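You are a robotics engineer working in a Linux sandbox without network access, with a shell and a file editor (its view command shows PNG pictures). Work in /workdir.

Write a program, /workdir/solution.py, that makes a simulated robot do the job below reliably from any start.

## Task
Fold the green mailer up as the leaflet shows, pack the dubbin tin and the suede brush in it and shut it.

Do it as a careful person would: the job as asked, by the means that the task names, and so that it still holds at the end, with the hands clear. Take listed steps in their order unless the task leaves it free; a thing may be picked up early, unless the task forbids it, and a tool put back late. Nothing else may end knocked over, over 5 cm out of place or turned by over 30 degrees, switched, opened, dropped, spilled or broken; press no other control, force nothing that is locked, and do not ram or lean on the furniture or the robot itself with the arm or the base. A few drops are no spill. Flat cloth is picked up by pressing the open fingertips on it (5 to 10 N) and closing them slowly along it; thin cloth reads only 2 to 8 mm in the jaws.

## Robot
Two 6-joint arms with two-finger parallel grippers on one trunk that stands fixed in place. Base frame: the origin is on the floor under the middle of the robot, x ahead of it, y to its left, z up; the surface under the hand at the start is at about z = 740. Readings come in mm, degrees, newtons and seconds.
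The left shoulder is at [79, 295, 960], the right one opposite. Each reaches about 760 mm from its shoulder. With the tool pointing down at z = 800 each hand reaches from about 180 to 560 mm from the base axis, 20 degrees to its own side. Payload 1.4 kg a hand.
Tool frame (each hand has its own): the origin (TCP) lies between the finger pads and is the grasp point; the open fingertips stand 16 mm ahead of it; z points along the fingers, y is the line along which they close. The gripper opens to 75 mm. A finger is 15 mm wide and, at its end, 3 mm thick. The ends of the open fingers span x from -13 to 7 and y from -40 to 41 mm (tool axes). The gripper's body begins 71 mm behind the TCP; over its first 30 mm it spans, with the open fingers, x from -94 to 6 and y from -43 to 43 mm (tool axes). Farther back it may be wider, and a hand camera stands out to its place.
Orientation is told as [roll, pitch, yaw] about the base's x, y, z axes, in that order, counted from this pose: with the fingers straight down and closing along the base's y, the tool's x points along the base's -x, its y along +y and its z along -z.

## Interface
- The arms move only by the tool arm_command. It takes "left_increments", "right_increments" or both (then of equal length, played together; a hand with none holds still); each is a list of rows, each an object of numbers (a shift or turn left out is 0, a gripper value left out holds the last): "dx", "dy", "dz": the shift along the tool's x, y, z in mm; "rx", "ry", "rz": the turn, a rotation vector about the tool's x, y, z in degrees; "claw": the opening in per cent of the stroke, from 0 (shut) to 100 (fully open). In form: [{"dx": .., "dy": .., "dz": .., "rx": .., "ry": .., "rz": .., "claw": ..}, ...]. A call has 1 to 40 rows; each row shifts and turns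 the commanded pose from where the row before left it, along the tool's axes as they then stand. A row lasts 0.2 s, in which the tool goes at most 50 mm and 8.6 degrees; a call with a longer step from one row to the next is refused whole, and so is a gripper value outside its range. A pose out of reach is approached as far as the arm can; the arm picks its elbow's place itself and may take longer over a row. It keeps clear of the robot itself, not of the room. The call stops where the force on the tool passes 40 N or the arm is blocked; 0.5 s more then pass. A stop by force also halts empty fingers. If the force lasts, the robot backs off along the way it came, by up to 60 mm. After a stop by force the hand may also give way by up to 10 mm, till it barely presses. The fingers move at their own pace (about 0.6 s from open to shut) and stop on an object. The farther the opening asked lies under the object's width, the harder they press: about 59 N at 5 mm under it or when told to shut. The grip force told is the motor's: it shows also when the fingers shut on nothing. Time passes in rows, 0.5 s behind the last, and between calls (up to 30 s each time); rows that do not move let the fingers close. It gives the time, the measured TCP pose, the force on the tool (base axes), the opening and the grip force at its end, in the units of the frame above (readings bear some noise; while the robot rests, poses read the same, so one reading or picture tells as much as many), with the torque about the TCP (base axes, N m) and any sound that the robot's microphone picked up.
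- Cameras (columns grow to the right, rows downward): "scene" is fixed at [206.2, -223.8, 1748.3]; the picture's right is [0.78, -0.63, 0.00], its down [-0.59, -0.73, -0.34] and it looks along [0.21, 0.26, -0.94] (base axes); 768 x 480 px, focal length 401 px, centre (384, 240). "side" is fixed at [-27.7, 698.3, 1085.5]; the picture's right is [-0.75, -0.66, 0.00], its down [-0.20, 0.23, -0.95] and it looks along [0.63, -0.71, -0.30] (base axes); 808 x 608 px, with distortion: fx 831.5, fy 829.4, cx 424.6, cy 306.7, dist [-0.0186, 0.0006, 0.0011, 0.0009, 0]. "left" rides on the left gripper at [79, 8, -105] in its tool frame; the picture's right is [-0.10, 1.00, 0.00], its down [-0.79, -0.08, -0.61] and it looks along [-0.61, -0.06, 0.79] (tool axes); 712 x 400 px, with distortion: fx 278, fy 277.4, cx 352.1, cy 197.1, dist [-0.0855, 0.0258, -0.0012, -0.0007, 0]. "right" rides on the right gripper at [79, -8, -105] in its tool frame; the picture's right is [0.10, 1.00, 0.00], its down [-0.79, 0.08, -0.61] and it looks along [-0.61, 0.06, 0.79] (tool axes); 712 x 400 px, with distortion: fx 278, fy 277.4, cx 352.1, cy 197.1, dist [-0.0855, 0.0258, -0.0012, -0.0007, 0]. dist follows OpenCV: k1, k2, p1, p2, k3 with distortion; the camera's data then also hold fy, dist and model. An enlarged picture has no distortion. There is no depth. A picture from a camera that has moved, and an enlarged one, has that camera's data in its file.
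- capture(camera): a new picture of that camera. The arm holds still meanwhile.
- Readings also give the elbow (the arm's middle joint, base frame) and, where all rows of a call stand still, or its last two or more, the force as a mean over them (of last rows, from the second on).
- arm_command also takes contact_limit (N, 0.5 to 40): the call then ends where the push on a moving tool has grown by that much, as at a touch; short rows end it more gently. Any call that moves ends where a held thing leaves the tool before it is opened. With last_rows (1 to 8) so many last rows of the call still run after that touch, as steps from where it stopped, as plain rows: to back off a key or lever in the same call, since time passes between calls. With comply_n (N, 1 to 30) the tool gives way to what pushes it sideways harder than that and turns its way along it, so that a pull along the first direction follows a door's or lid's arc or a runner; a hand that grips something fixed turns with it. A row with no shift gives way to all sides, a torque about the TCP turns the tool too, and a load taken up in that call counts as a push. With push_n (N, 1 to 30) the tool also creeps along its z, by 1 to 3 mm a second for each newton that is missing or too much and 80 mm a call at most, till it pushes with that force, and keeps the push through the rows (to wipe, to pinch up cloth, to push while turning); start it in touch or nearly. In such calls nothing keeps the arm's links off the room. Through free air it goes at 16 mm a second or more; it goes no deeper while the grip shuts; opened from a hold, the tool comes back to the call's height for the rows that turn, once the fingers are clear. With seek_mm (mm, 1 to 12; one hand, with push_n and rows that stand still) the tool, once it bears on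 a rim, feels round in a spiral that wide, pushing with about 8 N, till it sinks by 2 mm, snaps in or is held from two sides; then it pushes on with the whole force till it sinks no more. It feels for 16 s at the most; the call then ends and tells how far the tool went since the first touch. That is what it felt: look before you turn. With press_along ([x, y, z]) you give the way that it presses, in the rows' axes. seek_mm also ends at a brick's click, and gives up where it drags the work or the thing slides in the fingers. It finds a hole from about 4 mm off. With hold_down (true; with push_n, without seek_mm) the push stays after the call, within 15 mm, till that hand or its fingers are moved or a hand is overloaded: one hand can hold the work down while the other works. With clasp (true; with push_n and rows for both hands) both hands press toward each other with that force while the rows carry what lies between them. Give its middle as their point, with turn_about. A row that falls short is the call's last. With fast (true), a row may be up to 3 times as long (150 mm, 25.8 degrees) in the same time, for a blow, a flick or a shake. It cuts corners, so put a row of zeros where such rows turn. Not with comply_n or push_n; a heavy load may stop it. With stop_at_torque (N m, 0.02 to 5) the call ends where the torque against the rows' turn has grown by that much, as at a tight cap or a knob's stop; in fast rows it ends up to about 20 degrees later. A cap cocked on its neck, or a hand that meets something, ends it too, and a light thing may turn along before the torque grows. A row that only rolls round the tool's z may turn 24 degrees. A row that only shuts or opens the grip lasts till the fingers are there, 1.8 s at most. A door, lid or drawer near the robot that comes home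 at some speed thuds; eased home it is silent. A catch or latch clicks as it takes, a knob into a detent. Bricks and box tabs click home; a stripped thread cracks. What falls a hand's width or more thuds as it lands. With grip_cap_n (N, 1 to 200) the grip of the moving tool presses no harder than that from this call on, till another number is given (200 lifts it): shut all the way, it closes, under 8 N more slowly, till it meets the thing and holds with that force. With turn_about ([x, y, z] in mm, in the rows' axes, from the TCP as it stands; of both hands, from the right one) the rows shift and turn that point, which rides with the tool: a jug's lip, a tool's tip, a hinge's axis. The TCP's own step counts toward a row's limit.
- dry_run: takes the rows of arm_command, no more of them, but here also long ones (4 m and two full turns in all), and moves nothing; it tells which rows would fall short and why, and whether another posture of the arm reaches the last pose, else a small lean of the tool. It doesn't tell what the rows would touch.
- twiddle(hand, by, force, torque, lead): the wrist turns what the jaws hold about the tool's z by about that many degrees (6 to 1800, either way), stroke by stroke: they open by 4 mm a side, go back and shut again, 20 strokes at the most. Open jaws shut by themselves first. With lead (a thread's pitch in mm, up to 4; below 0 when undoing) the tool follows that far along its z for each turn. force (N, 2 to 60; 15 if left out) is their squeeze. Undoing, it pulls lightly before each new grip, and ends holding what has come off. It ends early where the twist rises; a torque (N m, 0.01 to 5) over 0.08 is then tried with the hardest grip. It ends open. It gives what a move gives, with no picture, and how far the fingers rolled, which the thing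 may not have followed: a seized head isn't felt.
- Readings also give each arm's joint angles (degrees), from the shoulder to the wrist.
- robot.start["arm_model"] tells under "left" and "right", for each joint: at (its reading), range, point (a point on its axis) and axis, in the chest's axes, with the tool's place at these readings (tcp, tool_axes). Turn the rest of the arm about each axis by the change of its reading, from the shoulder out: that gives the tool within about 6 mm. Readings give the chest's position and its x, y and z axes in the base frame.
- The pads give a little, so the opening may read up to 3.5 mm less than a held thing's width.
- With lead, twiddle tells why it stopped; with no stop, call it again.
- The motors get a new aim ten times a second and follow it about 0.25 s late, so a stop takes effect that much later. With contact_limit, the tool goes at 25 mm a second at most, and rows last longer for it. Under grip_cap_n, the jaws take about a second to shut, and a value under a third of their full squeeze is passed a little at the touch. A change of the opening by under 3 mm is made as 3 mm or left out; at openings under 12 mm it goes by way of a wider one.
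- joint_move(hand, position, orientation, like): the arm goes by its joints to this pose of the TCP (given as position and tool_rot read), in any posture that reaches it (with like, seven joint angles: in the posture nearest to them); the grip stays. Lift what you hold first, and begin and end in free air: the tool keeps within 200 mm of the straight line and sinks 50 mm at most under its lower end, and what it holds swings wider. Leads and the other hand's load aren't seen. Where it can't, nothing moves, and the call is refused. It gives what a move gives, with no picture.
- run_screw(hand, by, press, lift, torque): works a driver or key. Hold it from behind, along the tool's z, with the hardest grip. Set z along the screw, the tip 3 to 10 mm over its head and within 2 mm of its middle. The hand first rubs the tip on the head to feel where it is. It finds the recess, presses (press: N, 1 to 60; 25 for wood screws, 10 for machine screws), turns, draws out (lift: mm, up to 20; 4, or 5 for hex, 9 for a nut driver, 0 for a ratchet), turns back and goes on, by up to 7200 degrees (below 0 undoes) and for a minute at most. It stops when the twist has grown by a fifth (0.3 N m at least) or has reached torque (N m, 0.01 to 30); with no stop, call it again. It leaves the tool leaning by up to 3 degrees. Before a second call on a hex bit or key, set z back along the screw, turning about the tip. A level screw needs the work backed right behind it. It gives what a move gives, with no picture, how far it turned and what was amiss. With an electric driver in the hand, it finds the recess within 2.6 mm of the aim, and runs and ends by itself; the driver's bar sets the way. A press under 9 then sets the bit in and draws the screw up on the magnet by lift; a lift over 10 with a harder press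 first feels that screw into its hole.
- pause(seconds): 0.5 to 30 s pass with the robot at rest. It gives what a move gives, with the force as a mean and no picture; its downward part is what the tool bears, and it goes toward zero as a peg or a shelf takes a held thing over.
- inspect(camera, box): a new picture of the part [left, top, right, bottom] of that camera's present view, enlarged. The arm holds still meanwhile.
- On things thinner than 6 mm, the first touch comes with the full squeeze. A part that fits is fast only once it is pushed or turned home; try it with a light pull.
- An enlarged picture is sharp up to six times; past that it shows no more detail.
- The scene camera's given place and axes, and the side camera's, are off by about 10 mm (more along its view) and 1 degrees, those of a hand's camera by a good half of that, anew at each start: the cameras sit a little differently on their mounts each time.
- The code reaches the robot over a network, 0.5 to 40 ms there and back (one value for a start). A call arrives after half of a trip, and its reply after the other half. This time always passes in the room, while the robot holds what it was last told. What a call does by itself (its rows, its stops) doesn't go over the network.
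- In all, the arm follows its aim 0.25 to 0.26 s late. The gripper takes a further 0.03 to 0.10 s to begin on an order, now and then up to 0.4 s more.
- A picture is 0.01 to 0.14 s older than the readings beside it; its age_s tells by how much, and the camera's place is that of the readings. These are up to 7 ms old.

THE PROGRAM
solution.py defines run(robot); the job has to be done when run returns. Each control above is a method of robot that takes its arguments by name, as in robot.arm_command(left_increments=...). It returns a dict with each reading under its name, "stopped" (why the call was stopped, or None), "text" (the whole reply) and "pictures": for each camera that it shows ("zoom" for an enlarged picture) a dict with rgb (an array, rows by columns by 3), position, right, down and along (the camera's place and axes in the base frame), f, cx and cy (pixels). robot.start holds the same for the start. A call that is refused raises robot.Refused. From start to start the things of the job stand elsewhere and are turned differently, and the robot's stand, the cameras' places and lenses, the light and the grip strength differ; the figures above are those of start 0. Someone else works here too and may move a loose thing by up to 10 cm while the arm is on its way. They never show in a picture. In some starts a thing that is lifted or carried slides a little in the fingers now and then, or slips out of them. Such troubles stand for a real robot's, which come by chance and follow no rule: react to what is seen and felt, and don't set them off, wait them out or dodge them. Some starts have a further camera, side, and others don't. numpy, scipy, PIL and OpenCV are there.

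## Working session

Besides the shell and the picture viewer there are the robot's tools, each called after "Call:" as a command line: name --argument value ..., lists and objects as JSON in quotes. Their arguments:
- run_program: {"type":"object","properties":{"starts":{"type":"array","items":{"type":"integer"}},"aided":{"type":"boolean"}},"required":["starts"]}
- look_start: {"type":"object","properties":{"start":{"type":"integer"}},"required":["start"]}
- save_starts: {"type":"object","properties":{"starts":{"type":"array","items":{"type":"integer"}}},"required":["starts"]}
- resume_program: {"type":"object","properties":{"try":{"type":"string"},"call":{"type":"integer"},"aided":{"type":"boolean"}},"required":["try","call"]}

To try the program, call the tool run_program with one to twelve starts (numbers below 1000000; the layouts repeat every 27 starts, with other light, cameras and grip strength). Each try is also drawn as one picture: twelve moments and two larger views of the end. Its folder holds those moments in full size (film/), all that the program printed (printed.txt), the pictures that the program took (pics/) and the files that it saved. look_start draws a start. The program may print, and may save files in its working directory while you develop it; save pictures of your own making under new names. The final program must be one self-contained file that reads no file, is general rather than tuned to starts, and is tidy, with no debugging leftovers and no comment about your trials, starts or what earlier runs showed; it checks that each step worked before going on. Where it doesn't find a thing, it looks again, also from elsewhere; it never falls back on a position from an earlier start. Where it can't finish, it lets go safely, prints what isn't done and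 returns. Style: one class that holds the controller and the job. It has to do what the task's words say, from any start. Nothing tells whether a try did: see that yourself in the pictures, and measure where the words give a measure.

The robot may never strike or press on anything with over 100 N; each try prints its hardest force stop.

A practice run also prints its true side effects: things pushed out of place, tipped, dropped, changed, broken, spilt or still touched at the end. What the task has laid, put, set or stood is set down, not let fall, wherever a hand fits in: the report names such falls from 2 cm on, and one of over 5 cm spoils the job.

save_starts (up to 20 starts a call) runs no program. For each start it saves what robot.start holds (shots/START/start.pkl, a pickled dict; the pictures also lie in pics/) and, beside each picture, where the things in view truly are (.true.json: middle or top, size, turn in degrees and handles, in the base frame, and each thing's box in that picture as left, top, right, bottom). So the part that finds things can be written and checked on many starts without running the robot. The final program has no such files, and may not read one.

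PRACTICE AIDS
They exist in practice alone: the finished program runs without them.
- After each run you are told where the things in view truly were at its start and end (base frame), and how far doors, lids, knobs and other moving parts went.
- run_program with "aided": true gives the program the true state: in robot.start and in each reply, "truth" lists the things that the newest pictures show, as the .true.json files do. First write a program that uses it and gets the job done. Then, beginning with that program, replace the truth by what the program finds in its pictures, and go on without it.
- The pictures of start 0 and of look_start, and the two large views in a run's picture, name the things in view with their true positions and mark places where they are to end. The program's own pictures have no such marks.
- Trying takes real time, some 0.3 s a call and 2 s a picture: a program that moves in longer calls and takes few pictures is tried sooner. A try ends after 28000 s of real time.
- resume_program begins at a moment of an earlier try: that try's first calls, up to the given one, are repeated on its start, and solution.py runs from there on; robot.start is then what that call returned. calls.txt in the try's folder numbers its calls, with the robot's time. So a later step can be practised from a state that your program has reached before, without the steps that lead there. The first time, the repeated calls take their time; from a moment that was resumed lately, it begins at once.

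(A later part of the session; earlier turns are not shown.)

```bash
cd /workdir && cat lib1.py
```

```text
import numpy as np, pickle
from PIL import Image
from scipy.spatial.transform import Rotation as Rot
np.set_printoptions(precision=1,suppress=True,linewidth=200)
DOWN=np.diag([-1.,1,-1]); HANDS=('left','right'); TIP=np.array([0,0,16.])
STIFF=np.array([250,300,300,18,25,8.]); JOINTS=[0,1,3,4,5,6]
def unit(v): v=np.array(v,float); return v/np.linalg.norm(v)
def turn(v): return Rot.from_rotvec(v,degrees=True).as_matrix()
def Rz(a): return turn([0,0,a])
def rotvec(R): return Rot.from_matrix(R).as_rotvec(degrees=True)
def rpy(*a): return Rot.from_euler('xyz',a,degrees=True).as_matrix()@DOWN
def torpy(R): return Rot.from_matrix(R@DOWN).as_euler('xyz',degrees=True)
def frame(z,x):
    z=unit(z); x=np.array(x,float); x=unit(x-z*(x@z)); return np.stack([x,np.cross(z,x),z],1)
def lean(az,tilt,cam=-90):
    a=np.radians(az)
    return turn(np.array([-np.sin(a),np.cos(a),0])*tilt)@Rz(cam-180)@DOWN
def mR(R): return np.diag([-1.,1,1])@R@np.diag([1.,-1,1])
def proj(p,P):
    d=np.asarray(P,float)-p['position']; z=d@p['along']
    return np.stack([p['cx']+p['f']*(d@p['right'])/z,p['cy']+p['f']*(d@p['down'])/z],-1)
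SHORT={'front wall':'F','back wall':'B','lid':'lid','tuck flap':'tuck','left front ear':'lfe','right front ear':'rfe','left back ear':'lbe','right back ear':'rbe','left outer wall':'LO','left wall top':'LT','left inner wall':'LI','right outer wall':'RO','right wall top':'RT','right inner wall':'RI','left lid wing':'lw','right lid wing':'rw'}
def arcy(c,r,a0,a1,n,x,sy,z0=1.5):
    r=np.broadcast_to(np.linspace(*r,n) if np.ndim(r) else r,n)
    return [[x,sy*(c+q*np.cos(np.radians(a))),z0+q*np.sin(np.radians(a))] for q,a in zip(r,np.linspace(a0,a1,n))]
def arcx(c,r,a0,a1,n,y,z0=1.5): return [[p[1],p[0],p[2]] for p in arcy(c,r,a0,a1,n,y,1,z0)]
class X:
    def __init__(s,robot,model=None):
        s.r=robot; s.last=robot.start; s.model=robot.start.get('arm_model') or AM
        s.cmd={h:s.pose(h) for h in HANDS}; s.pt={h:TIP for h in HANDS}; s.pics={}; s.A={}; s.shown={}; s.quiet=False; s.n=0; s.m=None
        s.note(); s.log={}
        if 'STATE' in globals() and round(s.last['t'],1) in STATE: s.cmd={h:(np.array(a),np.array(b)) for h,(a,b) in STATE[round(s.last['t'],1)].items()}; print('restored')
    def keep(s): s.log[round(s.last['t'],1)]={h:(a.tolist(),b.tolist()) for h,(a,b) in s.cmd.items()}
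    def pose(s,h): return np.array(s.last[h+'_position'],float),rpy(*s.last[h+'_tool_rot'])
    def note(s,r=None):
        T={t['name']:t for t in (r or s.last).get('truth',[])}; s.T=T
        s.m=T.get('green mailer',s.m)
        for k,v in SHORT.items():
            if 'green mailer '+k in T: s.A[v]=round(T['green mailer '+k]['now'])
    def setM(s): s.Mc=np.array(s.m['centre'][:2]+[740.]); s.MR=Rz(s.m['yaw'])
    def state(s,full=False):
        now=dict(s.A,M=(*[int(v) for v in s.m['centre']],int(s.m['yaw']),s.m['tilt']) if s.m else None)
        o=' '.join(f'{k}={v}' for k,v in now.items() if v!=(0 if full else s.shown.get(k,0))); s.shown=now; return o.replace(', ',',')
    def tip(s,h):
        p,R=s.pose(h); return s.MR.T@(p+R@s.pt[h]-s.Mc)
    def aim(s,h):
        p,R=s.cmd[h]; return s.MR.T@(p+R@s.pt[h]-s.Mc)
    def finger(s,h,R,op,toward): s.pt[h]=np.array([0,np.sign(R[:,1]@np.array(toward,float))*op/2,16.])
    def path(s,h,pts,R=None,op=None,step=30,n=None):
        rows=[]
        if np.ndim(pts[0])==0: pts=[pts]
        for i,p in enumerate(pts):
            p0,R0=s.cmd[h]; R1=R0 if R is None else s.MR@(R[i] if isinstance(R,list) else R)
            a=p0+R0@s.pt[h]; b=s.Mc+s.MR@np.array(p,float); rv=rotvec(R0.T@R1)
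            k=n or max(1,int(np.ceil(max(np.linalg.norm(b-a)/step,np.linalg.norm(rv)/7))))
            for j in range(1,k+1):
                Rj=R0@turn(rv*j/k); pj=a+(b-a)*j/k-Rj@s.pt[h]; pc,Rc=s.cmd[h]
                row=dict(zip(('dx','dy','dz','rx','ry','rz'),map(float,np.r_[Rc.T@(pj-pc),rv/k])))
                if op is not None: row['claw']=op/.75
                rows.append(row); s.cmd[h]=(pj,Rj)
        return rows
    def send(s,rows,tag='',**kw):
        n=max(map(len,rows.values()))
        for i in range(0,n,40):
            s.last=s.r.arm_command(**{h+'_increments':(r+[{'dx':0.}]*n)[:n][i:i+40] for h,r in rows.items()},**kw)
            if s.last['stopped']: break
        s.note()
        for h in rows:
            if not s.quiet or (s.last['stopped'] and 'contact_limit' not in kw): s.report(h,tag,len(rows)>1)
            if s.last['stopped']: s.cmd[h]=(s.pose(h)[0],s.cmd[h][1] if 'contact_limit' in kw else s.pose(h)[1])
            if any(k.startswith(h+' hand out of reach') for k in s.last): s.cmd[h]=s.pose(h)
        s.keep()
        return s.last
    def mv(s,h,pts,R=None,op=None,step=30,n=None,tag='',**kw): return s.send({h:s.path(h,pts,R,op,step,n)},tag,**kw)
    def free(s,h,pts,R=None,op=None,step=40):
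        "move in free air; resync if the hand did not arrive"
        q=s.quiet; s.quiet=True
        s.mv(h,pts,R,op,step); goal=s.aim(h); Rg=s.MR.T@s.cmd[h][1]
        for i in range(3):
            if np.linalg.norm(s.tip(h)-goal)<5 and np.linalg.norm(rotvec(s.pose(h)[1].T@s.MR@Rg))<1.8: break
            if i: print('resync',h,s.tip(h)-goal,rotvec(s.pose(h)[1].T@s.MR@Rg)); s.cmd[h]=s.pose(h)
            s.mv(h,[goal,goal,goal],Rg)
        s.quiet=q
    def report(s,h,tag='',both=False):
        f=lambda v:' '.join('%.0f'%x for x in v)
        a=s.tip(h); snd=[l[:70] for l in s.last['text'].split('\n') if not l.startswith(('t:','left_','right_','chest','stopped','left joints','right joints'))]; o=HANDS[h=='left']; Fo=s.MR.T@np.array(s.last[o+'_contact_force'])
        if np.linalg.norm(Fo)>4 and not both: snd.append('other '+f(Fo))
        print(f"[{s.last['t']}] {tag} {h[0]} at {f(a[:2])} {a[2]:.1f} e({f(s.aim(h)-a)}) F({f(s.MR.T@np.array(s.last[h+'_contact_force']))}) op{s.last[h+'_opening']:.0f} |",s.state(),(s.last['stopped'] or '')[:9],*snd)
    def wait(s,t,h=None):
        s.last=s.r.pause(seconds=t); s.note()
        if h: s.report(h,f'wait{t}')
    def give(s,h,F):
        "shift of the command that makes the tool push with F (mailer axes)"
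        m=s.model[h]; q=s.last[h+'_joint angles']; R=np.eye(3); t=np.array(s.last['chest position'],float); Jm=[]
        p,Q=s.pose(h); p=p+Q@s.pt[h]
        for i in JOINTS:
            ax=unit(m['axis'][i]); c=np.array(m['point'][i]); Jm.append(np.cross(R@ax,p-R@c-t))
            r=turn(ax*(q[i]-m['at'][i])); t=R@(c-r@c)+t; R=R@r
        Jm=np.array(Jm)@s.MR; F=np.array(F,float)
        return Jm.T@(Jm@F/STIFF/1000)+F*.05
    def touch(s,h,x,y,R=None,op=None,z0=40):
        s.free(h,[[x,y,z0],[x,y,11]],R,op); a=s.aim(h)
        s.mv(h,[x,y,-10],step=3,contact_limit=4,tag='touch')
        z=s.tip(h)[2]; Rc=s.cmd[h][1]; s.cmd[h]=(s.Mc+s.MR@[x,y,z]-Rc@s.pt[h],Rc)
        return z
    def press(s,h,f=15):
        s.mv(h,s.tip(h)+s.give(h,[0,0,-f]),n=3,tag='press')
    def snap(s,cam,box=None,save=True):
        r=s.r.capture(camera=cam) if box is None else s.r.inspect(camera=cam,box=[int(b) for b in box])
        p=r['pictures'][cam if box is None else 'zoom']; s.note(r)
        if box is None: s.pics[cam]=p
        if save:
            Image.fromarray(p['rgb']).save(f'a{s.n}.png')
            pickle.dump((p,{k:v for k,v in s.last.items() if k!='pictures'},r.get('truth')),open(f'a{s.n}.pkl','wb')); s.n+=1
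    def look(s,cam='side',P=(0,20,40),r=170):
        if cam not in s.pics: s.snap(cam,save=False)
        p=s.pics[cam]; W=s.Mc+s.MR@np.array(P,float); c=proj(p,W); k=r*p['f']/((W-p['position'])@p['along'])
        h,w=p['rgb'].shape[:2]; kx=k*w/h
        s.snap(cam,[max(0,c[0]-kx),max(0,c[1]-k),min(w,c[0]+kx),min(h,c[1]+k)])
def run(robot):
    d=X(robot)
    if d.m: d.setM()
    try: go(d)
    finally: pickle.dump(d.log,open('state.pkl','wb')); print('END',d.state(True)); print('\n'*3000)
AM= {'left': {'at': [15.23, 12.32, 0.0, 97.32, 70.07, 90.26, 14.8], 'range': [[-148.0, 173.0], [-88.0, 118.0], [0.0, 0.0], [2.0, 175.0], [-88.0, 88.0], [2.0, 178.0], [-118.0, 118.0]], 'point': [[60.0, 300.0, -40.9], [79.3, 294.7, 0.0], [79.3, 294.7, 0.0], [133.6, 279.9, 257.9], [375.7, 214.0, 232.1], [414.2, 203.6, 158.3], [376.3, 214.1, 122.8]], 'axis': [[0.0, 0.0, -1.0], [0.2627, 0.9649, 0.0], [0.0, 0.0, 0.0], [0.2627, 0.9649, 0.0], [0.2627, 0.9649, 0.0], [0.9649, -0.2627, 0.0053], [-0.0063, -0.003, 1.0]], 'slides': [False, False, False, False, False, False, False], 'tcp': [333.2, 214.8, -8.4], 'tool_axes': [[-1.0, 0.0076, -0.0063], [0.0075, 1.0, 0.0031], [0.0063, 0.003, -1.0]]}, 'right': {'at': [-21.62, 6.71, 0.0, 104.23, 69.56, 90.55, -21.11], 'range': [[-148.0, 173.0], [-88.0, 118.0], [0.0, 0.0], [2.0, 175.0], [-88.0, 88.0], [2.0, 178.0], [-118.0, 118.0]], 'point': [[60.0, -300.0, -40.9], [78.6, -307.3, 0.0], [78.6, -307.3, 0.0], [107.3, -318.7, 262.2], [339.9, -410.9, 230.7], [376.0, -425.3, 156.4], [338.9, -410.9, 121.4]], 'axis': [[0.0, 0.0, 1.0], [0.3685, 0.9296, 0.0], [0.0, 0.0, 0.0], [0.3685, 0.9296, 0.0], [0.3685, 0.9296, 0.0], [-0.9296, 0.3685, 0.0085], [-0.0115, -0.0058, -0.9999]], 'slides': [False, False, False, False, False, False, False], 'tcp': [293.4, -411.3, -9.1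], 'tool_axes': [[-0.9999, 0.009, 0.0114], [0.0089, 0.9999, -0.0059], [-0.0115, -0.0058, -0.9999]]}}
def slide(d,x,y,yaw,r=85,c=(0,0),f=5,tilt=14,lag=12):
    d.setM(); c0=d.Mc.copy(); yaw0=d.m['yaw']; da=(yaw-yaw0+180)%360-180
    d.Mc=np.array([0,0,740.]); d.MR=np.eye(3); d.pt={h:np.array([3,0,16.]) for h in HANDS}
    pc=c0-d.Mc+Rz(yaw0)@[*c,0]; P={}; R=lean(180,tilt,180); al=[float(v) for v in R.T@[0,0,-1.]]
    for h,s in zip(HANDS,(1,-1)):
        P[h]=pc+Rz(-da/2)@[0,s*r,0]
        d.free(h,[*P[h][:2],120],R,0)
    q=d.quiet; d.quiet=True
    for h in HANDS: P[h][2]=d.touch(h,*P[h][:2])
    d.send({h:d.path(h,P[h],n=3) for h in HANDS},'press',push_n=f,press_along=al); d.quiet=q
    n=int(max(abs(da)/5,np.hypot(x-c0[0],y-c0[1])/8))+1; a=np.array([*c0[:2],0]); b=np.array([x,y,0]); W={}
    for h in HANDS:
        w=[a+(b-a)*t+Rz(da*t)@(P[h]-a) for t in np.arange(0,n+1)/n]; W[h]=w[1:]+[w[-1]+unit(w[-1]-w[-2])*lag]
    d.send({h:d.path(h,W[h],n=1) for h in HANDS},'slide',push_n=f,press_along=al)
    for h in HANDS: d.cmd[h]=(d.cmd[h][0]*[1,1,0]+d.pose(h)[0]*[0,0,1]-[0,0,5],d.cmd[h][1])
    d.quiet=True
    d.send({h:d.path(h,[d.tip(h)+[0,0,3],d.tip(h)+[0,0,110]],n=3) for h in HANDS},'up'); d.quiet=q
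    d.setM(); d.pt={h:TIP for h in HANDS}
def hold(d,h,x,y,R,f=20):
    q=d.quiet; d.quiet=True; d.pt[h]=TIP
    z=d.touch(h,x,y,R,0,40); d.quiet=q
    d.mv(h,[x,y,z],n=5,push_n=f,hold_down=True,press_along=[float(v) for v in R.T@[0,0,-1.]],tag='hold')
def flift(d,h,hinge,out,L,R0,top=48,follow=.5,pre=15,op=75,gap=7):
    "friction-lift a flap; hinge: point on its crease, out: its direction, R0: upright hand"
    out=np.array([*out,0.]); hinge=np.array([*hinge,0.]); up=np.array([0,0,1.]); ax=np.cross(up,out)
    R=turn(ax*10)@R0; d.finger(h,R,op,out); q=d.quiet; d.quiet=True
    p=hinge+out*(L+gap); z=d.touch(h,*p[:2],R,op); d.quiet=q
    d.mv(h,[p+up*(z-1),hinge+out*(L-pre)+up*(z-1)],[R,turn(ax*13)@R0],step=5,tag=f'z{z:.1f} load')
    A=np.linspace(0,top,7)[1:]; dr=lambda a:out*np.cos(np.radians(a))+up*np.sin(np.radians(a))
    d.mv(h,[hinge+up*z+dr(a)*L-dr(a*follow)*pre for a in A],[turn(ax*(13-a*follow))@R0 for a in A],n=1,tag='lift')
    d.mv(h,[hinge+up*z+dr(top)*(L+6),hinge+up*z+dr(top*.7)*(L+14)],turn(ax*10)@R0,step=8,tag='off')
    return z
def down(d,h): return [float(v) for v in d.cmd[h][1].T@[0,0,-1.]]
def hold(d,h,x,y,R,f=20):
    q=d.quiet; d.quiet=True; d.pt[h]=TIP
    z=d.touch(h,x,y,R,0,40); d.quiet=q
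    g=d.give(h,[0,0,-f]); print('give',g)
    d.mv(h,np.array([x,y,z])+g*[1,1,.8],n=5,push_n=f,hold_down=True,press_along=down(d,h),tag='hold')
def raise_flap(d,h,hinge,out,L,R0,pre=15,gap=7,end=143,r2=None,then=None):
    out=np.array([*out,0.]); hinge=np.array([*hinge,0.]); up=np.array([0,0,1.]); ax=np.cross(up,out)
    Rt=lambda t:turn(ax*t)@R0
    dr=lambda a:out*np.cos(np.radians(a))+up*np.sin(np.radians(a))
    d.finger(h,Rt(10),75,out); q=d.quiet; d.quiet=True
    p=hinge+out*(L+gap); z=d.touch(h,*p[:2],Rt(10),75); d.quiet=q
    if then: then()
    d.mv(h,[p+up*(z-1),hinge+out*(L-pre)+up*(z-1)],[Rt(10),Rt(13)],step=5,tag=f'z{z:.1f} load')
    A=np.linspace(0,62,8)[1:]
    d.mv(h,[hinge+up*z+dr(a)*L-dr(a*.3)*pre*(1-a/100) for a in A],Rt(13),n=1,tag='lift')
    d.mv(h,d.aim(h)-up*3,op=25,n=4,tag='close'); d.finger(h,Rt(13),25,out)
    r=r2 or L-12; A=np.linspace(100,end,5)
    d.mv(h,[hinge+up*(z+1.5)+dr(a)*r+dr(a-90)*1.5 for a in A],[Rt(13+(a-100)*.4) for a in A],n=1,tag='over')
    return z
def chain(d,h,hinge,out,L,R0,top,pre=20,gap=7,then=None,da=4,grp=2):
    out=np.array([*out,0.]); hinge=np.array([*hinge,0.]); up=np.array([0,0,1.]); ax=np.cross(up,out)
    Rt=lambda t:turn(ax*t)@R0
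    dr=lambda a:out*np.cos(np.radians(a))+up*np.sin(np.radians(a))
    d.finger(h,Rt(8),75,out); q=d.quiet; d.quiet=True
    p=hinge+out*(L+gap); z=d.touch(h,*p[:2],Rt(8),75); d.quiet=q
    if then: then()
    d.mv(h,[p+up*(z-1),hinge+out*(L-pre)+up*(z-1.5)],[Rt(8),Rt(11)],step=5,tag=f'z{z:.1f} load')
    A=np.arange(da,top+1,da)
    for i in range(0,len(A),grp):
        d.mv(h,[hinge+up*z+dr(a)*(L-pre) for a in A[i:i+grp]],Rt(11),n=1,tag='lift')
    d.mv(h,[hinge+up*z+dr(top*.8)*(L-pre),hinge+up*z+dr(top*.6)*(L-5),hinge+up*z+dr(top*.5)*(L+20)],step=15,tag='off')
def lift_off(d,h,dz=60):
    q=d.quiet; d.quiet=True; t=d.tip(h); d.mv(h,[t+[0,0,-3],t+[0,0,dz]],n=3,tag='liftoff'); d.cmd[h]=d.pose(h); d.keep(); d.quiet=q
def tuck_edge(B,lid,tuck,F=0,l3=42.4):
    a=np.radians(np.cumsum([F,B,lid,tuck])); l=np.array([107,49.1,103.5,l3])
    return np.array([0,-53.5+l@np.cos(a),1.5+l@np.sin(a)])
def step1(d,h='right',o='left',cam=0):
    H=lean(-90,12,cam)
    d.free(o,[0,-72,80],H,0)
    d.snap(o,save=False); d.setM()
    R=lean(90,8,cam); d.finger(h,R,75,(0,1,0))
    d.free(h,[0,256,60],R,75); d.snap(h,save=False)
    z=d.touch(h,0,256,R,75); hold(d,o,0,-72,H,24); pre=30
    d.mv(h,[[0,256,z-1],[0,248.5-pre,z-1.5]],[R,lean(90,12,cam)],step=5,tag='load')
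    d.mv(h,[tuck_edge(*w)+[0,-pre,z+1.5] for w in [(4,4,1),(8,9,2),(12,15,4),(14,21,5),(14,27,5),(14,32,5)]],n=2,tag='lift')
    d.mv(h,[tuck_edge(8,32,3)+[0,-5,0],tuck_edge(3,28,2)+[0,25,0],[0,300,80]],tag='off')
def sweep(d,h,hinge,out,R0,W,z=0,n=1,tag='sweep'):
    "W: (angle, radius, lean)"
    out=np.array([*out,0.]); hinge=np.array([*hinge,1.5+z]); up=np.array([0,0,1.]); ax=np.cross(up,out)
    d.mv(h,[hinge+(out*np.cos(np.radians(a))+up*np.sin(np.radians(a)))*r for a,r,t in W],[turn(ax*t)@R0 for a,r,t in W],step=10,tag=tag)
def carry(d,h,g,R,x,y,yaw):
    "grip the front wall at g with orientation R, then bring the box to x,y,yaw"
    d.pt[h]=np.zeros(3); g=np.array(g,float)
    d.free(h,[g+[0,0,70],g+[0,0,40]],R,34); d.mv(h,g,tag='down')
    d.mv(h,g,op=0,n=6,grip_cap_n=15,tag='grip')
    c=d.MR.T@(np.array([x,y,740.])-d.Mc); da=(yaw-d.m['yaw']+180)%360-180; n=int(abs(da)/6)+3; T=np.arange(1,n+1)/n
    d.mv(h,[c*t+Rz(da*t)@g+[0,0,2] for t in T],[Rz(da*t)@R for t in T],n=1,tag='turn')
    d.mv(h,d.aim(h),op=34,n=4,tag='open'); d.mv(h,d.aim(h)+[0,0,80],tag='up'); d.snap(h,save=False); d.setM(); d.pt[h]=TIP
def side(s):
    "hand, other hand, point mirror, orientation maker for side s=+1 (right) or -1"
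    return HANDS[s>0],HANDS[s<0],(lambda p:np.array(p,float)*[s,1,1]),(lambda az,t,cam:lean(az,t,cam) if s>0 else lean(180-az,t,180-cam))
def earpt(sy,a,r,z,off=6):
    a=np.radians(a); y0=56.5 if sy<0 else 59
    return [84.8+r*np.cos(a)+off*np.sin(a),sy*(y0-r*np.sin(a)+off*np.cos(a)),z]
def ears(d,s,end=150):
    h,o,P,L=side(s); d.pt[h]=TIP
    d.free(o,[P([-70,-10,120]),P([-45,0,70])],L(190,28,180),0); hold(d,o,*P([-45,0,0])[:2],L(190,28,180),20)
    d.free(h,[P([150,-75,110]),P([120,-78,60]),P([120,-78,18])],L(0,40,0),0); d.snap(h,save=False); d.setM()
    d.mv(h,[P(earpt(-1,a,33,18)) for a in (0,30,60,90)],step=10,tag='f90')
    d.mv(h,[P(earpt(-1,a,33,18)) for a in (120,end)],L(10,40,0),step=10,tag='fend'); d.snap(h); d.wait(8)
    d.mv(h,[P(earpt(-1,a,36,18)) for a in (120,90,60)],step=20,tag='frel')
    d.free(h,[P([160,0,30]),P([165,82,25]),P([124,82,24])],L(-20,45,0))
    d.mv(h,[P(earpt(1,a,36,22)) for a in (0,30)],step=10,tag='b30')
    d.mv(h,[P(earpt(1,a,33,18)) for a in (60,90)],L(-22,42,0),step=10,tag='b90')
    d.mv(h,[P(earpt(1,a,33,18)) for a in (120,end)],L(-32,42,0),step=10,tag='bend'); d.snap(h); d.wait(8)
    d.mv(h,[P(earpt(1,a,36,18)) for a in (120,90)]+[P([130,10,30]),P([150,0,90])],step=20,tag='brel')
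def ears(d,s,end=150):
    h,o,P,L=side(s); d.pt[h]=TIP
    d.free(h,[P([150,-75,110]),P([124,-74,60]),P([124,-72,14])],L(-55,42,0),0); d.snap(h,save=False); d.setM()
    for a,az in ((0,-55),(30,-45),(60,-25),(90,0),(120,20),(end,30)):
        d.mv(h,P(earpt(-1,a,37,13,3)),L(az,42,0),step=10,tag=f'f{a}')
    d.snap(h); d.wait(8)
    d.mv(h,[P(earpt(-1,a,38,18)) for a in (120,90,60)],L(0,42,0),step=20,tag='frel')
    d.free(h,[P([160,0,30]),P([165,82,25]),P([126,82,24])],L(-15,45,0))
    for a,az,z in ((0,-15,20),(30,-10,15),(60,-10,13),(90,-15,13),(120,-25,13),(end,-35,13)):
        d.mv(h,P(earpt(1,a,37,z,3)),L(az,44,0),step=10,tag=f'b{a}')
    d.snap(h); d.wait(8)
    d.mv(h,[P(earpt(1,a,38,18)) for a in (120,90)]+[P([130,10,30]),P([150,0,90])],step=20,tag='brel')
def ears(d,s,end=150):
    h,o,P,L=side(s); d.pt[h]=TIP; U=L(-35,44,0)
    d.free(h,[P([150,-75,110]),P([120,-76,60]),P([118,-74,17])],U,0); d.snap(h,save=False); d.setM()
    d.mv(h,[P([115,-44,17]),P([98,-33,18]),P([80,-31,19])],step=10,tag='f1')
    d.mv(h,P([72,-34,19]),L(28,44,0),step=10,tag='f2')
    d.mv(h,P([54,-38,19]),step=10,tag='f3')
    d.snap(h); d.wait(8)
    d.mv(h,[P([90,-25,19]),P([125,-15,25])],step=20,tag='frel')
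    d.free(h,[P([160,0,30]),P([165,96,20]),P([122,96,13])],U)
    d.mv(h,P([118,60,13]),step=10,tag='b1')
    d.mv(h,[P([100,42,15]),P([80,38,18])],step=10,tag='b2')
    d.mv(h,P([54,39,19]),step=10,tag='b3')
    d.snap(h); d.wait(8)
    d.mv(h,[P([90,30,19]),P([130,10,30]),P([150,0,90])],step=20,tag='brel')
def wl(s,out,back=22):
    "hand for the side wall: camera toward the robot, top leaning out by out"
    return turn([0,s*out,0])@lean(-90,back,-90)
def wall1(d,s):
    h,o,P,L=side(s); R=wl(s,8); d.finger(h,R,75,(s,0,0))
    d.free(h,[P([198,0,120]),P([198,0,50])],R,75); d.snap(h,save=False); d.setM()
    z=d.touch(h,s*198,0,R,75); pre=14
    d.mv(h,[P([198,0,z-1]),P([189.8-pre,0,z-1])],[R,wl(s,12)],step=5,tag='load')
    for A in ((10,20,30),(40,50,60),(70,80)):
        d.mv(h,[P([141+(49-pre*(1-a/110))*np.cos(np.radians(a)),0,z+(49-pre*a/90)*np.sin(np.radians(a))]) for a in A],n=1,tag='lift')
    d.mv(h,[P([170,0,35]),P([215,0,40]),P([225,0,90])],tag='off'); return z
def wall2(d,s,z):
    h,o,P,L=side(s); d.pt[h]=TIP
    d.free(h,[P([215,0,70]),P([200,0,12])],wl(s,50),0)
    W=lambda a,r:P([88.2+r*np.cos(np.radians(a)),0,z+1+r*np.sin(np.radians(a))])
    d.mv(h,[W(3,80),W(4,64)],step=10,tag='in')
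    d.mv(h,[W(15,58),W(28,52)],step=10,tag='up')
    d.mv(h,[W(40,42),W(65,38),W(92,38)],wl(s,45),step=10,tag='up'); d.snap(h); d.wait(6)
    d.mv(h,[P([130,0,38]),P([175,0,36])],tag='rel')
def wall3(d,s,z):
    h,o,P,L=side(s)
    def go(x,z,t,op,tag,**k):
        R=wl(s,t); old=d.aim(h); d.finger(h,R,op,(s,0,0)); d.mv(h,P([x,0,z]),R,op,step=8,tag=tag,**k)
    go(165,37,35,46,'pre'); go(120,37,35,46,'a'); go(89,37,35,46,'b'); d.snap(h)
    go(89,36,18,44,'c'); go(89,32,3,36,'d'); d.snap(h); go(89,20,0,28,'e'); go(89,13,0,20,'f'); d.snap(h)
    d.pt[h]=TIP; d.mv(h,P([85,0,13]),op=0,n=6,grip_cap_n=25,tag='pinch'); d.snap(h); d.wait(2,h)
    d.mv(h,d.aim(h),op=30,n=4,tag='open'); d.mv(h,d.aim(h)+[0,0,70],tag='up'); d.snap(h)
def jaws(d,h,op,**k):
    d.send({h:[{'claw':op/.75}]},'jaws',**k)
def wall1(d,s):
    h,o,P,L=side(s); R=wl(s,8); d.finger(h,R,75,(s,0,0))
    d.free(h,[P([198,0,120]),P([198,0,50])],R,75); d.snap(h,save=False); d.setM()
    z=d.touch(h,s*198,0,R,75); pre=14
    d.mv(h,[P([198,0,z-1]),P([189.8-pre,0,z-1])],[R,wl(s,12)],step=5,tag='load')
    d.mv(h,[P([174,0,z+12]),P([168,0,z+25]),P([156,0,z+35]),P([140,0,z+38])],step=6,tag='lift')
    d.mv(h,[P([128,0,z+36])],step=6,tag='lift')
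    d.mv(h,[P([170,0,38]),P([205,0,45]),P([215,0,90])],tag='off'); jaws(d,h,0); return z
def wall2(d,s,z):
    h,o,P,L=side(s); d.pt[h]=TIP
    d.free(h,[P([215,0,60]),P([200,0,14])],wl(s,50),0)
    W=lambda a,r:P([88.2+r*np.cos(np.radians(a)),0,z+1+r*np.sin(np.radians(a))])
    d.mv(h,[W(3,80),W(4,62)],step=10,tag='in')
    d.mv(h,[W(15,56),W(28,50)],step=10,tag='up')
    d.mv(h,[W(40,42),W(65,38),W(95,38)],wl(s,45),step=10,tag='up'); d.snap(h); d.wait(6)
    d.mv(h,[P([130,0,38]),P([175,0,40])],tag='rel'); d.mv(h,P([160,0,55]),wl(s,35)); jaws(d,h,46)
def wall2(d,s,z):
    h,o,P,L=side(s); d.pt[h]=TIP
    d.free(h,[P([215,0,60]),P([200,0,14])],wl(s,52),0)
    W=lambda a,r:P([88.2+r*np.cos(np.radians(a)),0,z+1+r*np.sin(np.radians(a))])
    d.mv(h,[W(3,85),W(4,70)],step=10,tag='in')
    d.mv(h,[W(15,68),W(30,66)],step=10,tag='up')
    d.mv(h,[W(45,64),W(60,62)],wl(s,45),step=10,tag='up')
    d.mv(h,[W(78,60),W(95,58)],wl(s,40),step=10,tag='up'); d.snap(h); d.wait(6)
    d.mv(h,[P([130,0,58]),P([175,0,50])],tag='rel'); d.mv(h,P([160,0,55]),wl(s,35)); jaws(d,h,46)
def wall1(d,s):
    h,o,P,L=side(s); R=wl(s,8); d.finger(h,R,75,(s,0,0))
    d.free(h,[P([198,0,120]),P([198,0,50])],R,75); d.snap(h,save=False); d.setM()
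    z=d.touch(h,s*198,0,R,75); pre=16
    d.mv(h,[P([198,0,z-1]),P([189.8-pre,0,z-1])],[R,wl(s,12)],step=5,tag='load')
    d.mv(h,[P([172,0,z+12]),P([166,0,z+25]),P([154,0,z+34]),P([136,0,z+34])],step=6,tag='lift')
    d.mv(h,[P([114,0,z+27])],step=6,tag='lift')
    d.mv(h,[P([160,0,38]),P([205,0,45]),P([215,0,60])],tag='off'); jaws(d,h,0); return z
def wall2(d,s,z):
    h,o,P,L=side(s); d.pt[h]=TIP
    d.free(h,[P([205,0,40]),P([190,0,12])],wl(s,52),0)
    W=lambda a,r:P([88.2+r*np.cos(np.radians(a)),0,z+1+r*np.sin(np.radians(a))])
    d.mv(h,[W(4,80),W(5,66)],step=10,tag='in')
    d.mv(h,[W(17,64),W(32,62)],step=10,tag='up')
    d.mv(h,[W(50,61),W(65,60)],wl(s,45),step=10,tag='up')
    d.mv(h,[W(80,59),W(96,58)],step=10,tag='up'); d.snap(h); d.wait(6)
    d.mv(h,[P([130,0,66]),P([165,0,80])],tag='rel'); jaws(d,h,62)
def wall3(d,s,z):
    h,o,P,L=side(s); d.pt[h]=TIP; R=wl(s,3)
    def go(x,z,op,tag,**k): d.mv(h,P([x,0,z]),R,op,step=6,tag=tag,**k)
    d.free(h,P([160,0,80]),R)
    go(112,76,62,'a'); go(94,62,62,'b'); go(88,46,62,'c'); d.snap(h)
    go(87,36,50,'d'); d.snap(h); go(86,24,38,'e'); go(85,15,26,'f'); d.snap(h)
    d.mv(h,P([85,0,15]),op=0,n=6,grip_cap_n=25,tag='pinch'); d.snap(h); d.wait(2,h)
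    jaws(d,h,30); d.mv(h,d.aim(h)+[0,0,70],tag='up'); d.snap(h)
def wall1(d,s):
    h,o,P,L=side(s); R=wl(s,8); d.finger(h,R,75,(s,0,0))
    d.free(h,[P([198,0,120]),P([198,0,50])],R,75); d.snap(h,save=False); d.setM()
    z=d.touch(h,s*198,0,R,75); pre=15
    d.mv(h,[P([198,0,z-1]),P([189.8-pre,0,z-1])],[R,wl(s,12)],step=5,tag='load')
    d.mv(h,[P([174,0,z+12]),P([169,0,z+25]),P([160,0,z+36]),P([148,0,z+43])],step=6,tag='lift')
    d.mv(h,[P([180,0,45]),P([215,0,50])],tag='off'); jaws(d,h,0); return z
def wall2(d,s,z):
    h,o,P,L=side(s); d.pt[h]=TIP
    d.free(h,[P([215,0,40])],wl(s,52),0); z=d.touch(h,s*205,0)
    W=lambda a,r:P([88.2+r*np.cos(np.radians(a)),0,z+1+r*np.sin(np.radians(a))])
    d.mv(h,[P([200,0,z+1]),P([160,0,z+1]),P([152,0,z+9])],step=10,tag='in')
    d.mv(h,[P([138,0,z+19])],step=6,tag='pre')
    d.mv(h,[P([120,0,z+23])],step=6,tag='pre'); d.wait(3)
    d.mv(h,[P([150,0,z+18]),P([165,0,z+10])],step=10,tag='back')
    d.mv(h,[W(6,66),W(17,64),W(32,63)],step=10,tag='up')
    d.mv(h,[W(50,63),W(65,62)],wl(s,45),step=10,tag='up')
    d.mv(h,[W(80,60),W(96,58)],step=10,tag='up'); d.snap(h); d.wait(6)
    d.mv(h,[P([130,0,66]),P([165,0,80])],tag='rel'); jaws(d,h,62)
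def wall1(d,s):
    h,o,P,L=side(s); R=wl(s,8); d.finger(h,R,75,(s,0,0))
    d.free(h,[P([198,0,120]),P([198,0,50])],R,75); d.snap(h,save=False); d.setM()
    z=d.touch(h,s*198,0,R,75); pre=15
    d.mv(h,[P([198,0,z-1]),P([189.8-pre,0,z-1])],[R,wl(s,12)],step=5,tag='load')
    d.mv(h,[P([174,0,z+12]),P([169,0,z+25]),P([160,0,z+36]),P([148,0,z+42])],step=6,tag='lift')
    d.mv(h,[P([132,0,z+42])],step=6,tag='pre')
    d.mv(h,[P([122,0,z+38]),P([108,0,z+33])],step=6,tag='pre'); d.wait(3)
    d.mv(h,[P([180,0,45]),P([205,0,50])],tag='off'); jaws(d,h,0); return z
def wall2(d,s,z):
    h,o,P,L=side(s); d.pt[h]=TIP
    d.free(h,[P([205,0,40]),P([190,0,12])],wl(s,52),0)
    W=lambda a,r:P([88.2+r*np.cos(np.radians(a)),0,z+1+r*np.sin(np.radians(a))])
    d.mv(h,[W(4,80),W(5,64)],step=10,tag='in')
    d.mv(h,[W(17,62),W(32,61)],step=10,tag='up')
    d.mv(h,[W(50,60),W(65,60)],wl(s,45),step=10,tag='up')
    d.mv(h,[W(80,59),W(96,58)],step=10,tag='up'); d.snap(h); d.wait(6)
    d.mv(h,[P([130,0,66]),P([185,0,80])],tag='rel'); jaws(d,h,62)
def wall3(d,s,z):
    h,o,P,L=side(s); d.pt[h]=TIP; R=wl(s,3)
    def go(x,z,op,tag,**k): d.mv(h,P([x,0,z]),R,op,step=6,tag=tag,**k)
    d.free(h,P([180,0,76]),R)
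    go(112,74,62,'a'); go(94,62,62,'b'); go(88,46,62,'c'); d.snap(h)
    go(87,36,50,'d'); d.snap(h); go(86,26,38,'e'); go(85,19,26,'f'); d.snap(h)
    d.mv(h,P([85,0,18]),op=0,n=6,grip_cap_n=25,tag='pinch'); d.snap(h); d.wait(2,h)
    jaws(d,h,30); d.mv(h,d.aim(h)+[0,0,70],tag='up'); d.snap(h)
def wall2(d,s,z):
    h,o,P,L=side(s); d.pt[h]=TIP; e=lambda a:np.array([np.cos(np.radians(a)),0,np.sin(np.radians(a))])
    W=lambda a,b,r=20:P(np.array([88.2,0,z])+49.1*e(a)+r*e(b))
    jaws(d,h,44); d.free(h,[W(0,76,85),W(0,76,55)],wl(s,14)); d.mv(h,W(0,76),tag='down')
    d.mv(h,W(0,76),op=0,n=6,grip_cap_n=10,tag='grip')
    for A in (((15,80),(30,88)),((45,96),(60,104)),((75,112),(90,118))):
        d.mv(h,[W(a,b) for a,b in A],[wl(s,90-b) for a,b in A],step=8,tag='up')
    d.snap(h); d.wait(6); jaws(d,h,30)
    d.mv(h,[W(80,110,45),W(70,100,80)],wl(s,0),tag='rel'); jaws(d,h,62); d.mv(h,P([180,0,120]))
def wall2(d,s,z):
    h,o,P,L=side(s); d.pt[h]=TIP; e=lambda a:np.array([np.cos(np.radians(a)),0,np.sin(np.radians(a))])
    W=lambda a,b,r=20:P(np.array([88.2,0,z])+49.1*e(a)+r*e(b))
    jaws(d,h,44); d.free(h,[W(0,76,85),W(0,76,55)],wl(s,14)); d.mv(h,W(0,76),tag='down')
    d.mv(h,W(0,76),op=0,n=6,grip_cap_n=10,tag='grip')
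    for A in (((15,78),(30,82)),((45,86),(60,90),(76,94))):
        d.mv(h,[W(a,b) for a,b in A],[wl(s,90-b) for a,b in A],step=8,tag='up')
    d.wait(5); jaws(d,h,30)
    d.mv(h,[W(70,94,45),W(60,90,70)],wl(s,0),tag='rel'); d.mv(h,P([180,0,100]),wl(s,20),48)
def wall3(d,s,z):
    h,o,P,L=side(s)
    def go(x,z,t,op,tag,**k):
        R=wl(s,t); d.finger(h,R,op,(s,0,0)); d.mv(h,P([x,0,z]),R,op,step=8,tag=tag,**k)
    go(195,60,38,48,'pre'); go(185,38,38,48,'pre'); go(118,38,38,48,'a'); go(87,38,38,48,'b'); d.snap(h)
    go(89,31,22,44,'c'); go(91,28,9,38,'d'); d.snap(h); go(91,22,2,28,'e'); d.snap(h)
    d.pt[h]=TIP; d.mv(h,P([85,0,19]),op=0,n=6,grip_cap_n=25,tag='pinch'); d.snap(h); d.wait(2,h)
    jaws(d,h,30); d.mv(h,d.aim(h)+[0,0,70],tag='up'); d.snap(h)
def ears(d,s):
    h,o,P,L=side(s); d.pt[h]=TIP; U=L(-15,58,-105); jaws(d,h,0)
    d.free(h,[P([170,-70,110]),P([130,-92,60]),P([118,-90,17])],U); d.snap(h,save=False); d.setM()
    d.mv(h,[P([116,-48,16]),P([104,-30,17])],step=10,tag='f1')
    d.mv(h,[P([84,-27,20])],step=10,tag='f2')
    d.mv(h,P([54,-36,21]),step=10,tag='f3'); d.wait(6)
    d.mv(h,[P([90,-25,19]),P([135,-15,25])],step=20,tag='frel')
    d.free(h,[P([165,0,25]),P([170,100,20]),P([116,96,17])],L(-32,58,-122))
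    d.mv(h,[P([114,52,16]),P([104,32,17])],step=10,tag='b1')
    d.mv(h,[P([84,28,20])],step=10,tag='b2')
    d.mv(h,P([55,35,21]),step=10,tag='b3'); d.wait(6)
    d.mv(h,[P([90,25,19]),P([135,10,30]),P([170,0,60])],step=20,tag='brel')
def nudge(d,s):
    h,o,P,L=side(s); d.pt[h]=TIP; jaws(d,h,0)
    d.free(h,[P([190,0,110]),P([190,95,60]),P([130,95,30]),P([68,85,28])],L(0,58,-90))
    d.mv(h,P([68,52,28]),step=6,tag='nB'); d.wait(2); d.mv(h,P([68,80,28]),step=3,tag='nB')
    d.mv(h,[P([130,95,30]),P([190,95,60]),P([190,0,110]),P([150,-95,90])],step=40)
    d.free(h,[P([80,-90,50]),P([55,-85,30])],L(-60,45,-120))
    d.mv(h,P([55,-52,30]),step=6,tag='nF'); d.wait(2); d.mv(h,P([55,-80,30]),step=3,tag='nF')
    d.mv(h,[P([80,-90,100]),P([180,-20,110])])
def pin(d,s):
    h,o,P,L=side(s); jaws(d,h,0); d.pt[h]=TIP
    d.free(h,[P([110,-10,130]),P([45,0,90])],L(-10,28,0)); hold(d,h,*P([42,0,0])[:2],L(-10,28,0),20)
def unpin(d,s):
    h,o,P,L=side(s); lift_off(d,h,80); d.free(h,P([190,-20,130]),L(-10,28,-45))
def wall3(d,s,z):
    h,o,P,L=side(s)
    def go(x,z,t,op,tag,**k):
        R=wl(s,t); d.finger(h,R,op,(s,0,0)); d.mv(h,P([x,0,z]),R,op,step=8,tag=tag,**k)
    jaws(d,h,48); d.quiet=True; go(195,90,38,48,'pre'); go(195,60,38,48,'pre'); go(185,38,38,48,'pre'); d.quiet=False; go(118,38,38,48,'a'); go(87,38,38,48,'b')
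    go(94,31,22,44,'c'); go(95,28,9,38,'d'); d.snap(h); go(93,22,2,28,'e'); d.snap(h)
    d.pt[h]=TIP; d.mv(h,P([85,0,19]),op=0,n=6,grip_cap_n=25,tag='pinch'); d.snap(h); d.wait(2,h)
    jaws(d,h,30); d.mv(h,d.aim(h)+[0,0,70],tag='up'); d.snap(h)
```

```bash
cd /workdir && cat e5.py && cat runs/047_start1/printed.txt | cut -c1-260
```

```text
def go(d):
    d.snap('right',save=False); d.setM(); lift_off(d,'left',70); h='left'; o='right'; R0=lean(0,0,0); U=lean(-90,50,0)
    d.free(h,[[25,-100,80],[25,-120,50]],U,0); z=d.touch(h,25,-115,U,0)
    d.free(o,[[0,60,200],[0,20,120]],lean(90,25,0),0); hold(d,o,0,20,lean(90,25,0),16); d.snap(h,save=False); d.setM()
    sweep(d,h,(25,-53.5),(0,-1),R0,[(0,55,50),(0,42,50),(15,39,50),(30,36,50),(50,35,48),(70,36,45),(90,37,42),(110,38,38),(130,39,33),(150,40,28),(165,41,28)],z)
    d.mv(h,d.aim(h),n=5,push_n=10,tag='push'); d.wait(8,h); b=d.aim(h)
    d.mv(h,[b+[0,-20,20],b+[0,-60,30],[0,-120,100]],tag='rel')
    lift_off(d,o,100); d.free(o,[[0,60,220],[0,230,220]]); U=lean(90,55,0); d.free(o,[[0,230,120],[0,170,40]],U)
    d.free(h,[[0,-40,120],[0,-18,70]],lean(-90,20,0)); hold(d,h,0,-18,lean(-90,20,0),16)
    d.snap(o,save=False); d.setM()
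    sweep(d,o,(0,53.5),(0,1),R0,[(12,70,55),(22,42,55),(40,36,52),(55,35,48),(70,36,45),(90,37,42),(110,38,38),(130,39,33),(150,40,28),(165,41,28)],z)
    d.mv(o,d.aim(o),n=8,push_n=16,tag='push'); d.wait(8,o); b=d.aim(o)
    d.mv(o,[b+[0,20,20],b+[0,70,25],[0,180,60]],lean(90,45,0),tag='rel')
    lift_off(d,'left',100); d.free('right',[[60,260,120],[120,330,200]],lean(90,10,0)); d.quiet=True
    carry(d,h,(0,-55,33),lean(-90,4,0),430,40,-135)
    d.free(h,[0,-80,170],lean(-90,4,-90)); d.free(h,[0,-80,150],lean(-90,4,180))
    carry(d,h,(0,-55,33),lean(-90,4,180),420,0,-90); d.quiet=False
    d.free('right',[250,0,200],lean(0,30,0))
    pin(d,-1); ears(d,1); unpin(d,-1); pin(d,1); ears(d,-1)
    z=wall1(d,-1); d.mv('left',[-175,0,90]); wall2(d,-1,z); nudge(d,-1); wall3(d,-1,z)
restored
resync left [ 4.3 -4.9  4.8] [ 1.6 -0.   0.5]
[69.2] touch l at 26 -113 4.1 e(-1 -2 -14) F(-0 -0 -1) op0 | F=10 B=37 lid=27 tuck=-6 rbe=1 M=(444,68,741,-177,0) stopped i
resync right [-6.6  2.2 -3.8] [-0.1  1.1 -0. ]
give [  6.3  15.5 -23.5]
[77.4] hold r at 3 19 2.0 e(3 16 -12) F(-3 6 22) op0 |  
[82.6] sweep l at 30 -22 23.6 e(-5 9 -7) F(-0 -12 18) op0 | F=143 lfe=-16 rfe=-16  other -3 5 18
[84.1] push l at 29 -22 23.3 e(-4 8 -7) F(-3 -5 10) op0 | F=146 lfe=-27 rfe=-27  other -3 5 18
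[92.6] wait8 l at 29 -22 23.1 e(-4 8 -7) F(-1 -7 7) op0 | lfe=-28 rfe=-28  other -1 6 17
[94.3] rel l at -2 -121 100.8 e(2 1 -1) F(-1 -0 -2) op0 | F=87 lfe=-12 rfe=-12  other -1 6 17
resync right [4.9 3.8 3. ] [-1.9 -0.7 -1.5]
resync right [3.3 0.3 3.9] [-0.2 -0.5 -0.1]
resync right [-1.6 -6.9 -1. ] [0.2 0.  1.4]
resync left [ 0.9 -0.9  5.9] [-1.1 -0.9 -0.3]
give [  3.5 -11.3 -16.1]
[114.0] hold l at 2 -19 1.1 e(2 -10 -9) F(-3 -4 22) op0 | F=86 M=(443,72,741,-177,0) 
[119.1] sweep r at 1 22 26.9 e(-1 -8 -11) F(3 10 15) op0 | B=138 lid=-28 lbe=-5 rbe=-5  other -2 -4 16
[121.2] push r at 1 21 25.9 e(-1 -7 -10) F(2 10 14) op0 | B=140 lid=-31 lbe=-11 rbe=-11  other -3 -3 18
[129.8] wait8 r at 1 20 25.7 e(-1 -7 -10) F(1 9 13) op0 | B=141 lid=-32 lbe=-13 rbe=-13  other -1 -4 17
[132.1] rel r at -5 179 55.3 e(5 1 5) F(-2 1 -1) op0 | B=82 lid=-2 lbe=-1 rbe=-1  other -3 -5 18
resync right [-2.1 -4.6 -3.4] [ 0.5  0.5 -0.7]
resync left [ 4.9 -1.6  3.1] [ 0.4 -0.9  0.4]
resync left [ 3.1  1.7 -4. ] [ 0.  -0.2  0.2]
resync left [-0.4 -5.5  1.9] [-0.4  0.   0. ]
resync right [5.  0.2 1.8] [ 0.1 -1.   0.3]
[181.1] jaws l at -1 -63 97.9 e(-1 -0 1) F(-0 1 -0) op0 | F=84 B=76 LO=1 M=(430,-6,741,-91,0) 
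resync left [-2.6 -1.5  6.1] [-0.4 -0.1 -1.3]
give [-19.2 -24.1 -23.2]
[189.2] hold l at -41 -1 1.3 e(-20 -23 -14) F(-2 -4 24) op0 | M=(431,-7,741,-91,0) 
[189.9] jaws r at 251 -2 199.6 e(-1 2 0) F(-0 0 1) op0 |   other -1 -1 20
resync right [ 0.7 -6.   2.1] [ 0.3 -1.   0.4]
[198.6] f1 r at 106 -29 15.9 e(-2 -1 1) F(2 -2 2) op0 | F=86 rfe=55  other -3 -3 21
[199.7] f2 r at 88 -30 16.1 e(-4 3 4) F(3 -1 0) op0 | rfe=82  other -3 -3 21
[201.1] f3 r at 55 -35 18.7 e(-1 -1 2) F(-1 1 0) op0 | F=80 rfe=154  other -3 -3 21
[209.1] frel r at 137 -12 18.5 e(-2 -3 7) F(-1 -1 -1) op0 | rfe=90  other -5 -2 20
[213.3] b1 r at 107 33 11.7 e(-3 -1 5) F(1 1 -2) op0 | B=83 rbe=54  other -3 -2 22
[214.5] b2 r at 87 27 14.3 e(-3 1 6) F(-0 1 -2) op0 | B=82 rbe=90  other -2 -2 21
[215.6] b3 r at 56 34 18.2 e(-1 1 3) F(1 -2 1) op0 | B=75 rbe=148  other -2 -2 21
[224.2] brel r at 173 7 57.7 e(-3 -7 2) F(-0 1 -1) op0 | rbe=88  other -3 -2 20
[229.7] jaws r at 173 4 57.1 e(-3 -4 3) F(0 2 -1) op0 | M=(432,-8,741,-91,0) 
give [ 18.5 -22.9 -21.7]
[239.2] hold r at 46 -2 4.1 e(15 -20 -14) F(3 -3 24) op0 |  
[239.9] jaws l at -193 -22 131.8 e(3 2 -2) F(0 1 -1) op0 |   other 1 -2 19
resync left [-5.1 -5.4  2.8] [ 1.3 -0.9  0. ]
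[247.6] f1 l at -106 -26 17.3 e(2 -4 -0) F(-0 -2 2) op0 | F=87 lfe=59  other 2 -3 21
[248.7] f2 l at -87 -27 17.9 e(3 -0 2) F(-2 -1 1) op0 | lfe=92  other 2 -3 21
[250.0] f3 l at -56 -34 19.0 e(2 -2 2) F(-1 1 -1) op0 | F=80 lfe=155  other 3 -2 21
[258.1] frel l at -137 -10 20.8 e(2 -5 4) F(1 -0 -1) op0 | lfe=90  other 2 -3 20
[262.3] b1 l at -107 33 12.0 e(3 -1 5) F(-1 2 -2) op0 | B=84 lbe=58  other 2 -2 20
[263.4] b2 l at -88 28 14.3 e(4 0 6) F(-1 2 -2) op0 | B=82 lbe=93  other 1 -3 21
[264.6] b3 l at -58 34 20.0 e(3 1 1) F(-1 -3 2) op0 | B=74 lbe=143  other 1 -3 20
[273.2] brel l at -173 7 59.2 e(3 -7 1) F(0 2 -2) op0 | lbe=85  other 3 -2 21
[279.5] touch l at -198 -0 0.8 e(0 0 -11) F(-0 -2 0) op75 |  stopped i other 3 -3 21
[281.3] load l at -187 -1 0.1 e(13 1 -0) F(-4 -2 3) op75 |   other 2 -2 20
[284.2] lift l at -171 -1 38.0 e(23 1 5) F(-5 -1 1) op75 | LT=29 LI=17  other 2 -2 20
[285.4] pre l at -146 0 42.1 e(14 -0 1) F(-4 -1 1) op75 | LO=7 LT=56 LI=16  other 3 -2 20
[286.9] pre l at -118 0 33.6 e(10 -0 0) F(-4 -1 1) op75 | LO=4 LT=108 LI=14  other 2 -3 20
[291.7] off l at -209 0 48.1 e(4 -0 2) F(0 2 -1) op75 | LO=1 LT=61 LI=5  other 3 -3 20
[296.8] jaws l at -209 -0 48.3 e(4 0 2) F(0 1 -1) op0 |   other 2 -1 20
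[297.8]  l at -176 5 87.7 e(1 -5 2) F(0 0 -0) op0 |   other 3 -2 20
[299.1] jaws l at -141 1 95.5 e(3 -1 2) F(0 2 -1) op44 |   other 2 -1 20
resync left [-4.5  5.  -0.1] [1.1 0.1 0.6]
[303.2] down l at -142 -6 20.8 e(-1 6 -1) F(-0 -1 1) op44 |   other 2 -3 21
[307.3] grip l at -140 -3 20.0 e(-2 3 0) F(0 2 -0) op2 | LT=70 LI=6  other 3 -2 21
[308.6] up l at -133 -2 41.0 e(-1 2 4) F(1 1 -4) op2 | LO=25 LT=56 LI=3 M=(433,-8,741,-91,0)  other 2 -2 20
[310.4] up l at -99 -2 66.9 e(0 2 2) F(-2 -1 -4) op2 | LO=72 LT=26 LI=-2 M=(433,-7,742,-91,0)  other 2 -3 21
[316.9] jaws l at -98 -3 66.3 e(-1 3 2) F(-1 0 0) op30 | LO=51 LT=50 LI=4 M=(433,-7,741,-91,0)  other 3 -2 20
[317.8] rel l at -111 -1 108.3 e(-2 1 5) F(0 0 -2) op30 | LO=39 LT=51  other 3 -3 21
[318.9]  l at -184 -6 91.8 e(4 6 8) F(1 3 -1) op48 |   other 4 -3 21
[322.2] jaws l at -179 -3 94.5 e(-1 3 5) F(1 1 -1) op0 |   other 2 -2 21
resync left [ 1.1 -3.8 -4.5] [-0.5 -0.8 -0.3]
[329.5] nB l at -68 62 31.4 e(-0 -10 -3) F(-2 8 -1) op0 | B=93 lbe=88 lw=-3  other 2 -2 21
[334.6] nB l at -68 81 31.2 e(0 -1 -3) F(-2 -4 -0) op0 | B=80 lid=-1 lbe=85 lw=-1 M=(434,-8,741,-92,0)  other 2 -2 21
[337.1]  l at -148 -99 92.7 e(-2 4 -3) F(-1 2 -1) op0 |   other 3 -2 22
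[342.1] nF l at -52 -54 32.7 e(-3 2 -3) F(-0 -4 2) op0 | F=93  other 3 -2 20
[347.1] nF l at -53 -82 28.1 e(-2 2 2) F(0 1 -0) op0 | F=87  other 3 -2 19
[349.2]  l at -180 -17 115.6 e(-0 -3 -6) F(-0 -2 -1) op0 |   other 3 -4 22
[350.3] jaws l at -179 -19 114.6 e(-1 -1 -5) F(0 -2 -1) op48 |   other 3 -4 21
[356.6] a l at -115 -3 42.3 e(-3 3 -4) F(-1 -1 1) op48 | LO=66 LT=75 LI=6  other 2 -2 20
[357.9] b l at -88 -2 40.9 e(1 2 -3) F(-4 -3 4) op48 | lfe=91 lbe=94 LO=90 LT=64  other 2 -2 19
[359.1] c l at -88 -1 37.9 e(-6 1 -7) F(-3 -4 4) op44 | lfe=93 lbe=95 LO=91 LT=73 LI=18  other 3 -2 20
[360.1] d l at -88 1 34.5 e(-7 -1 -6) F(-2 -3 4) op38 | B=81 lfe=91 lbe=96 LO=90 LT=79 LI=36  other 3 -2 21
[361.5] e l at -88 3 28.8 e(-5 -3 -7) F(-3 -1 4) op27 | B=82 lbe=94 LT=80 LI=63  other 3 -2 23
[363.4] pinch l at -81 4 27.5 e(-4 -4 -9) F(-1 -0 10) op14 | lfe=92 lbe=93 LO=91 LT=77 LI=89  other 2 -2 20
[366.1] wait2 l at -82 4 27.4 e(-3 -4 -8) F(-2 -4 10) op14 | LI=90  other 2 -0 19
[367.2] jaws l at -80 3 25.7 e(-5 -3 -7) F(0 -1 2) op30 | lfe=89 lbe=89 LO=88 LI=73  other 2 -2 20
[368.3] up l at -78 6 91.5 e(-7 -6 -3) F(-0 -1 -2) op30 | lbe=85 LO=52 LT=56 LI=49  other 2 -1 19
END F=87 B=82 lid=-1 tuck=-6 lfe=89 rfe=90 lbe=85 rbe=88 LO=52 LT=56 lw=-1 LI=49 M=(434,-8,741,-92,0)
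```

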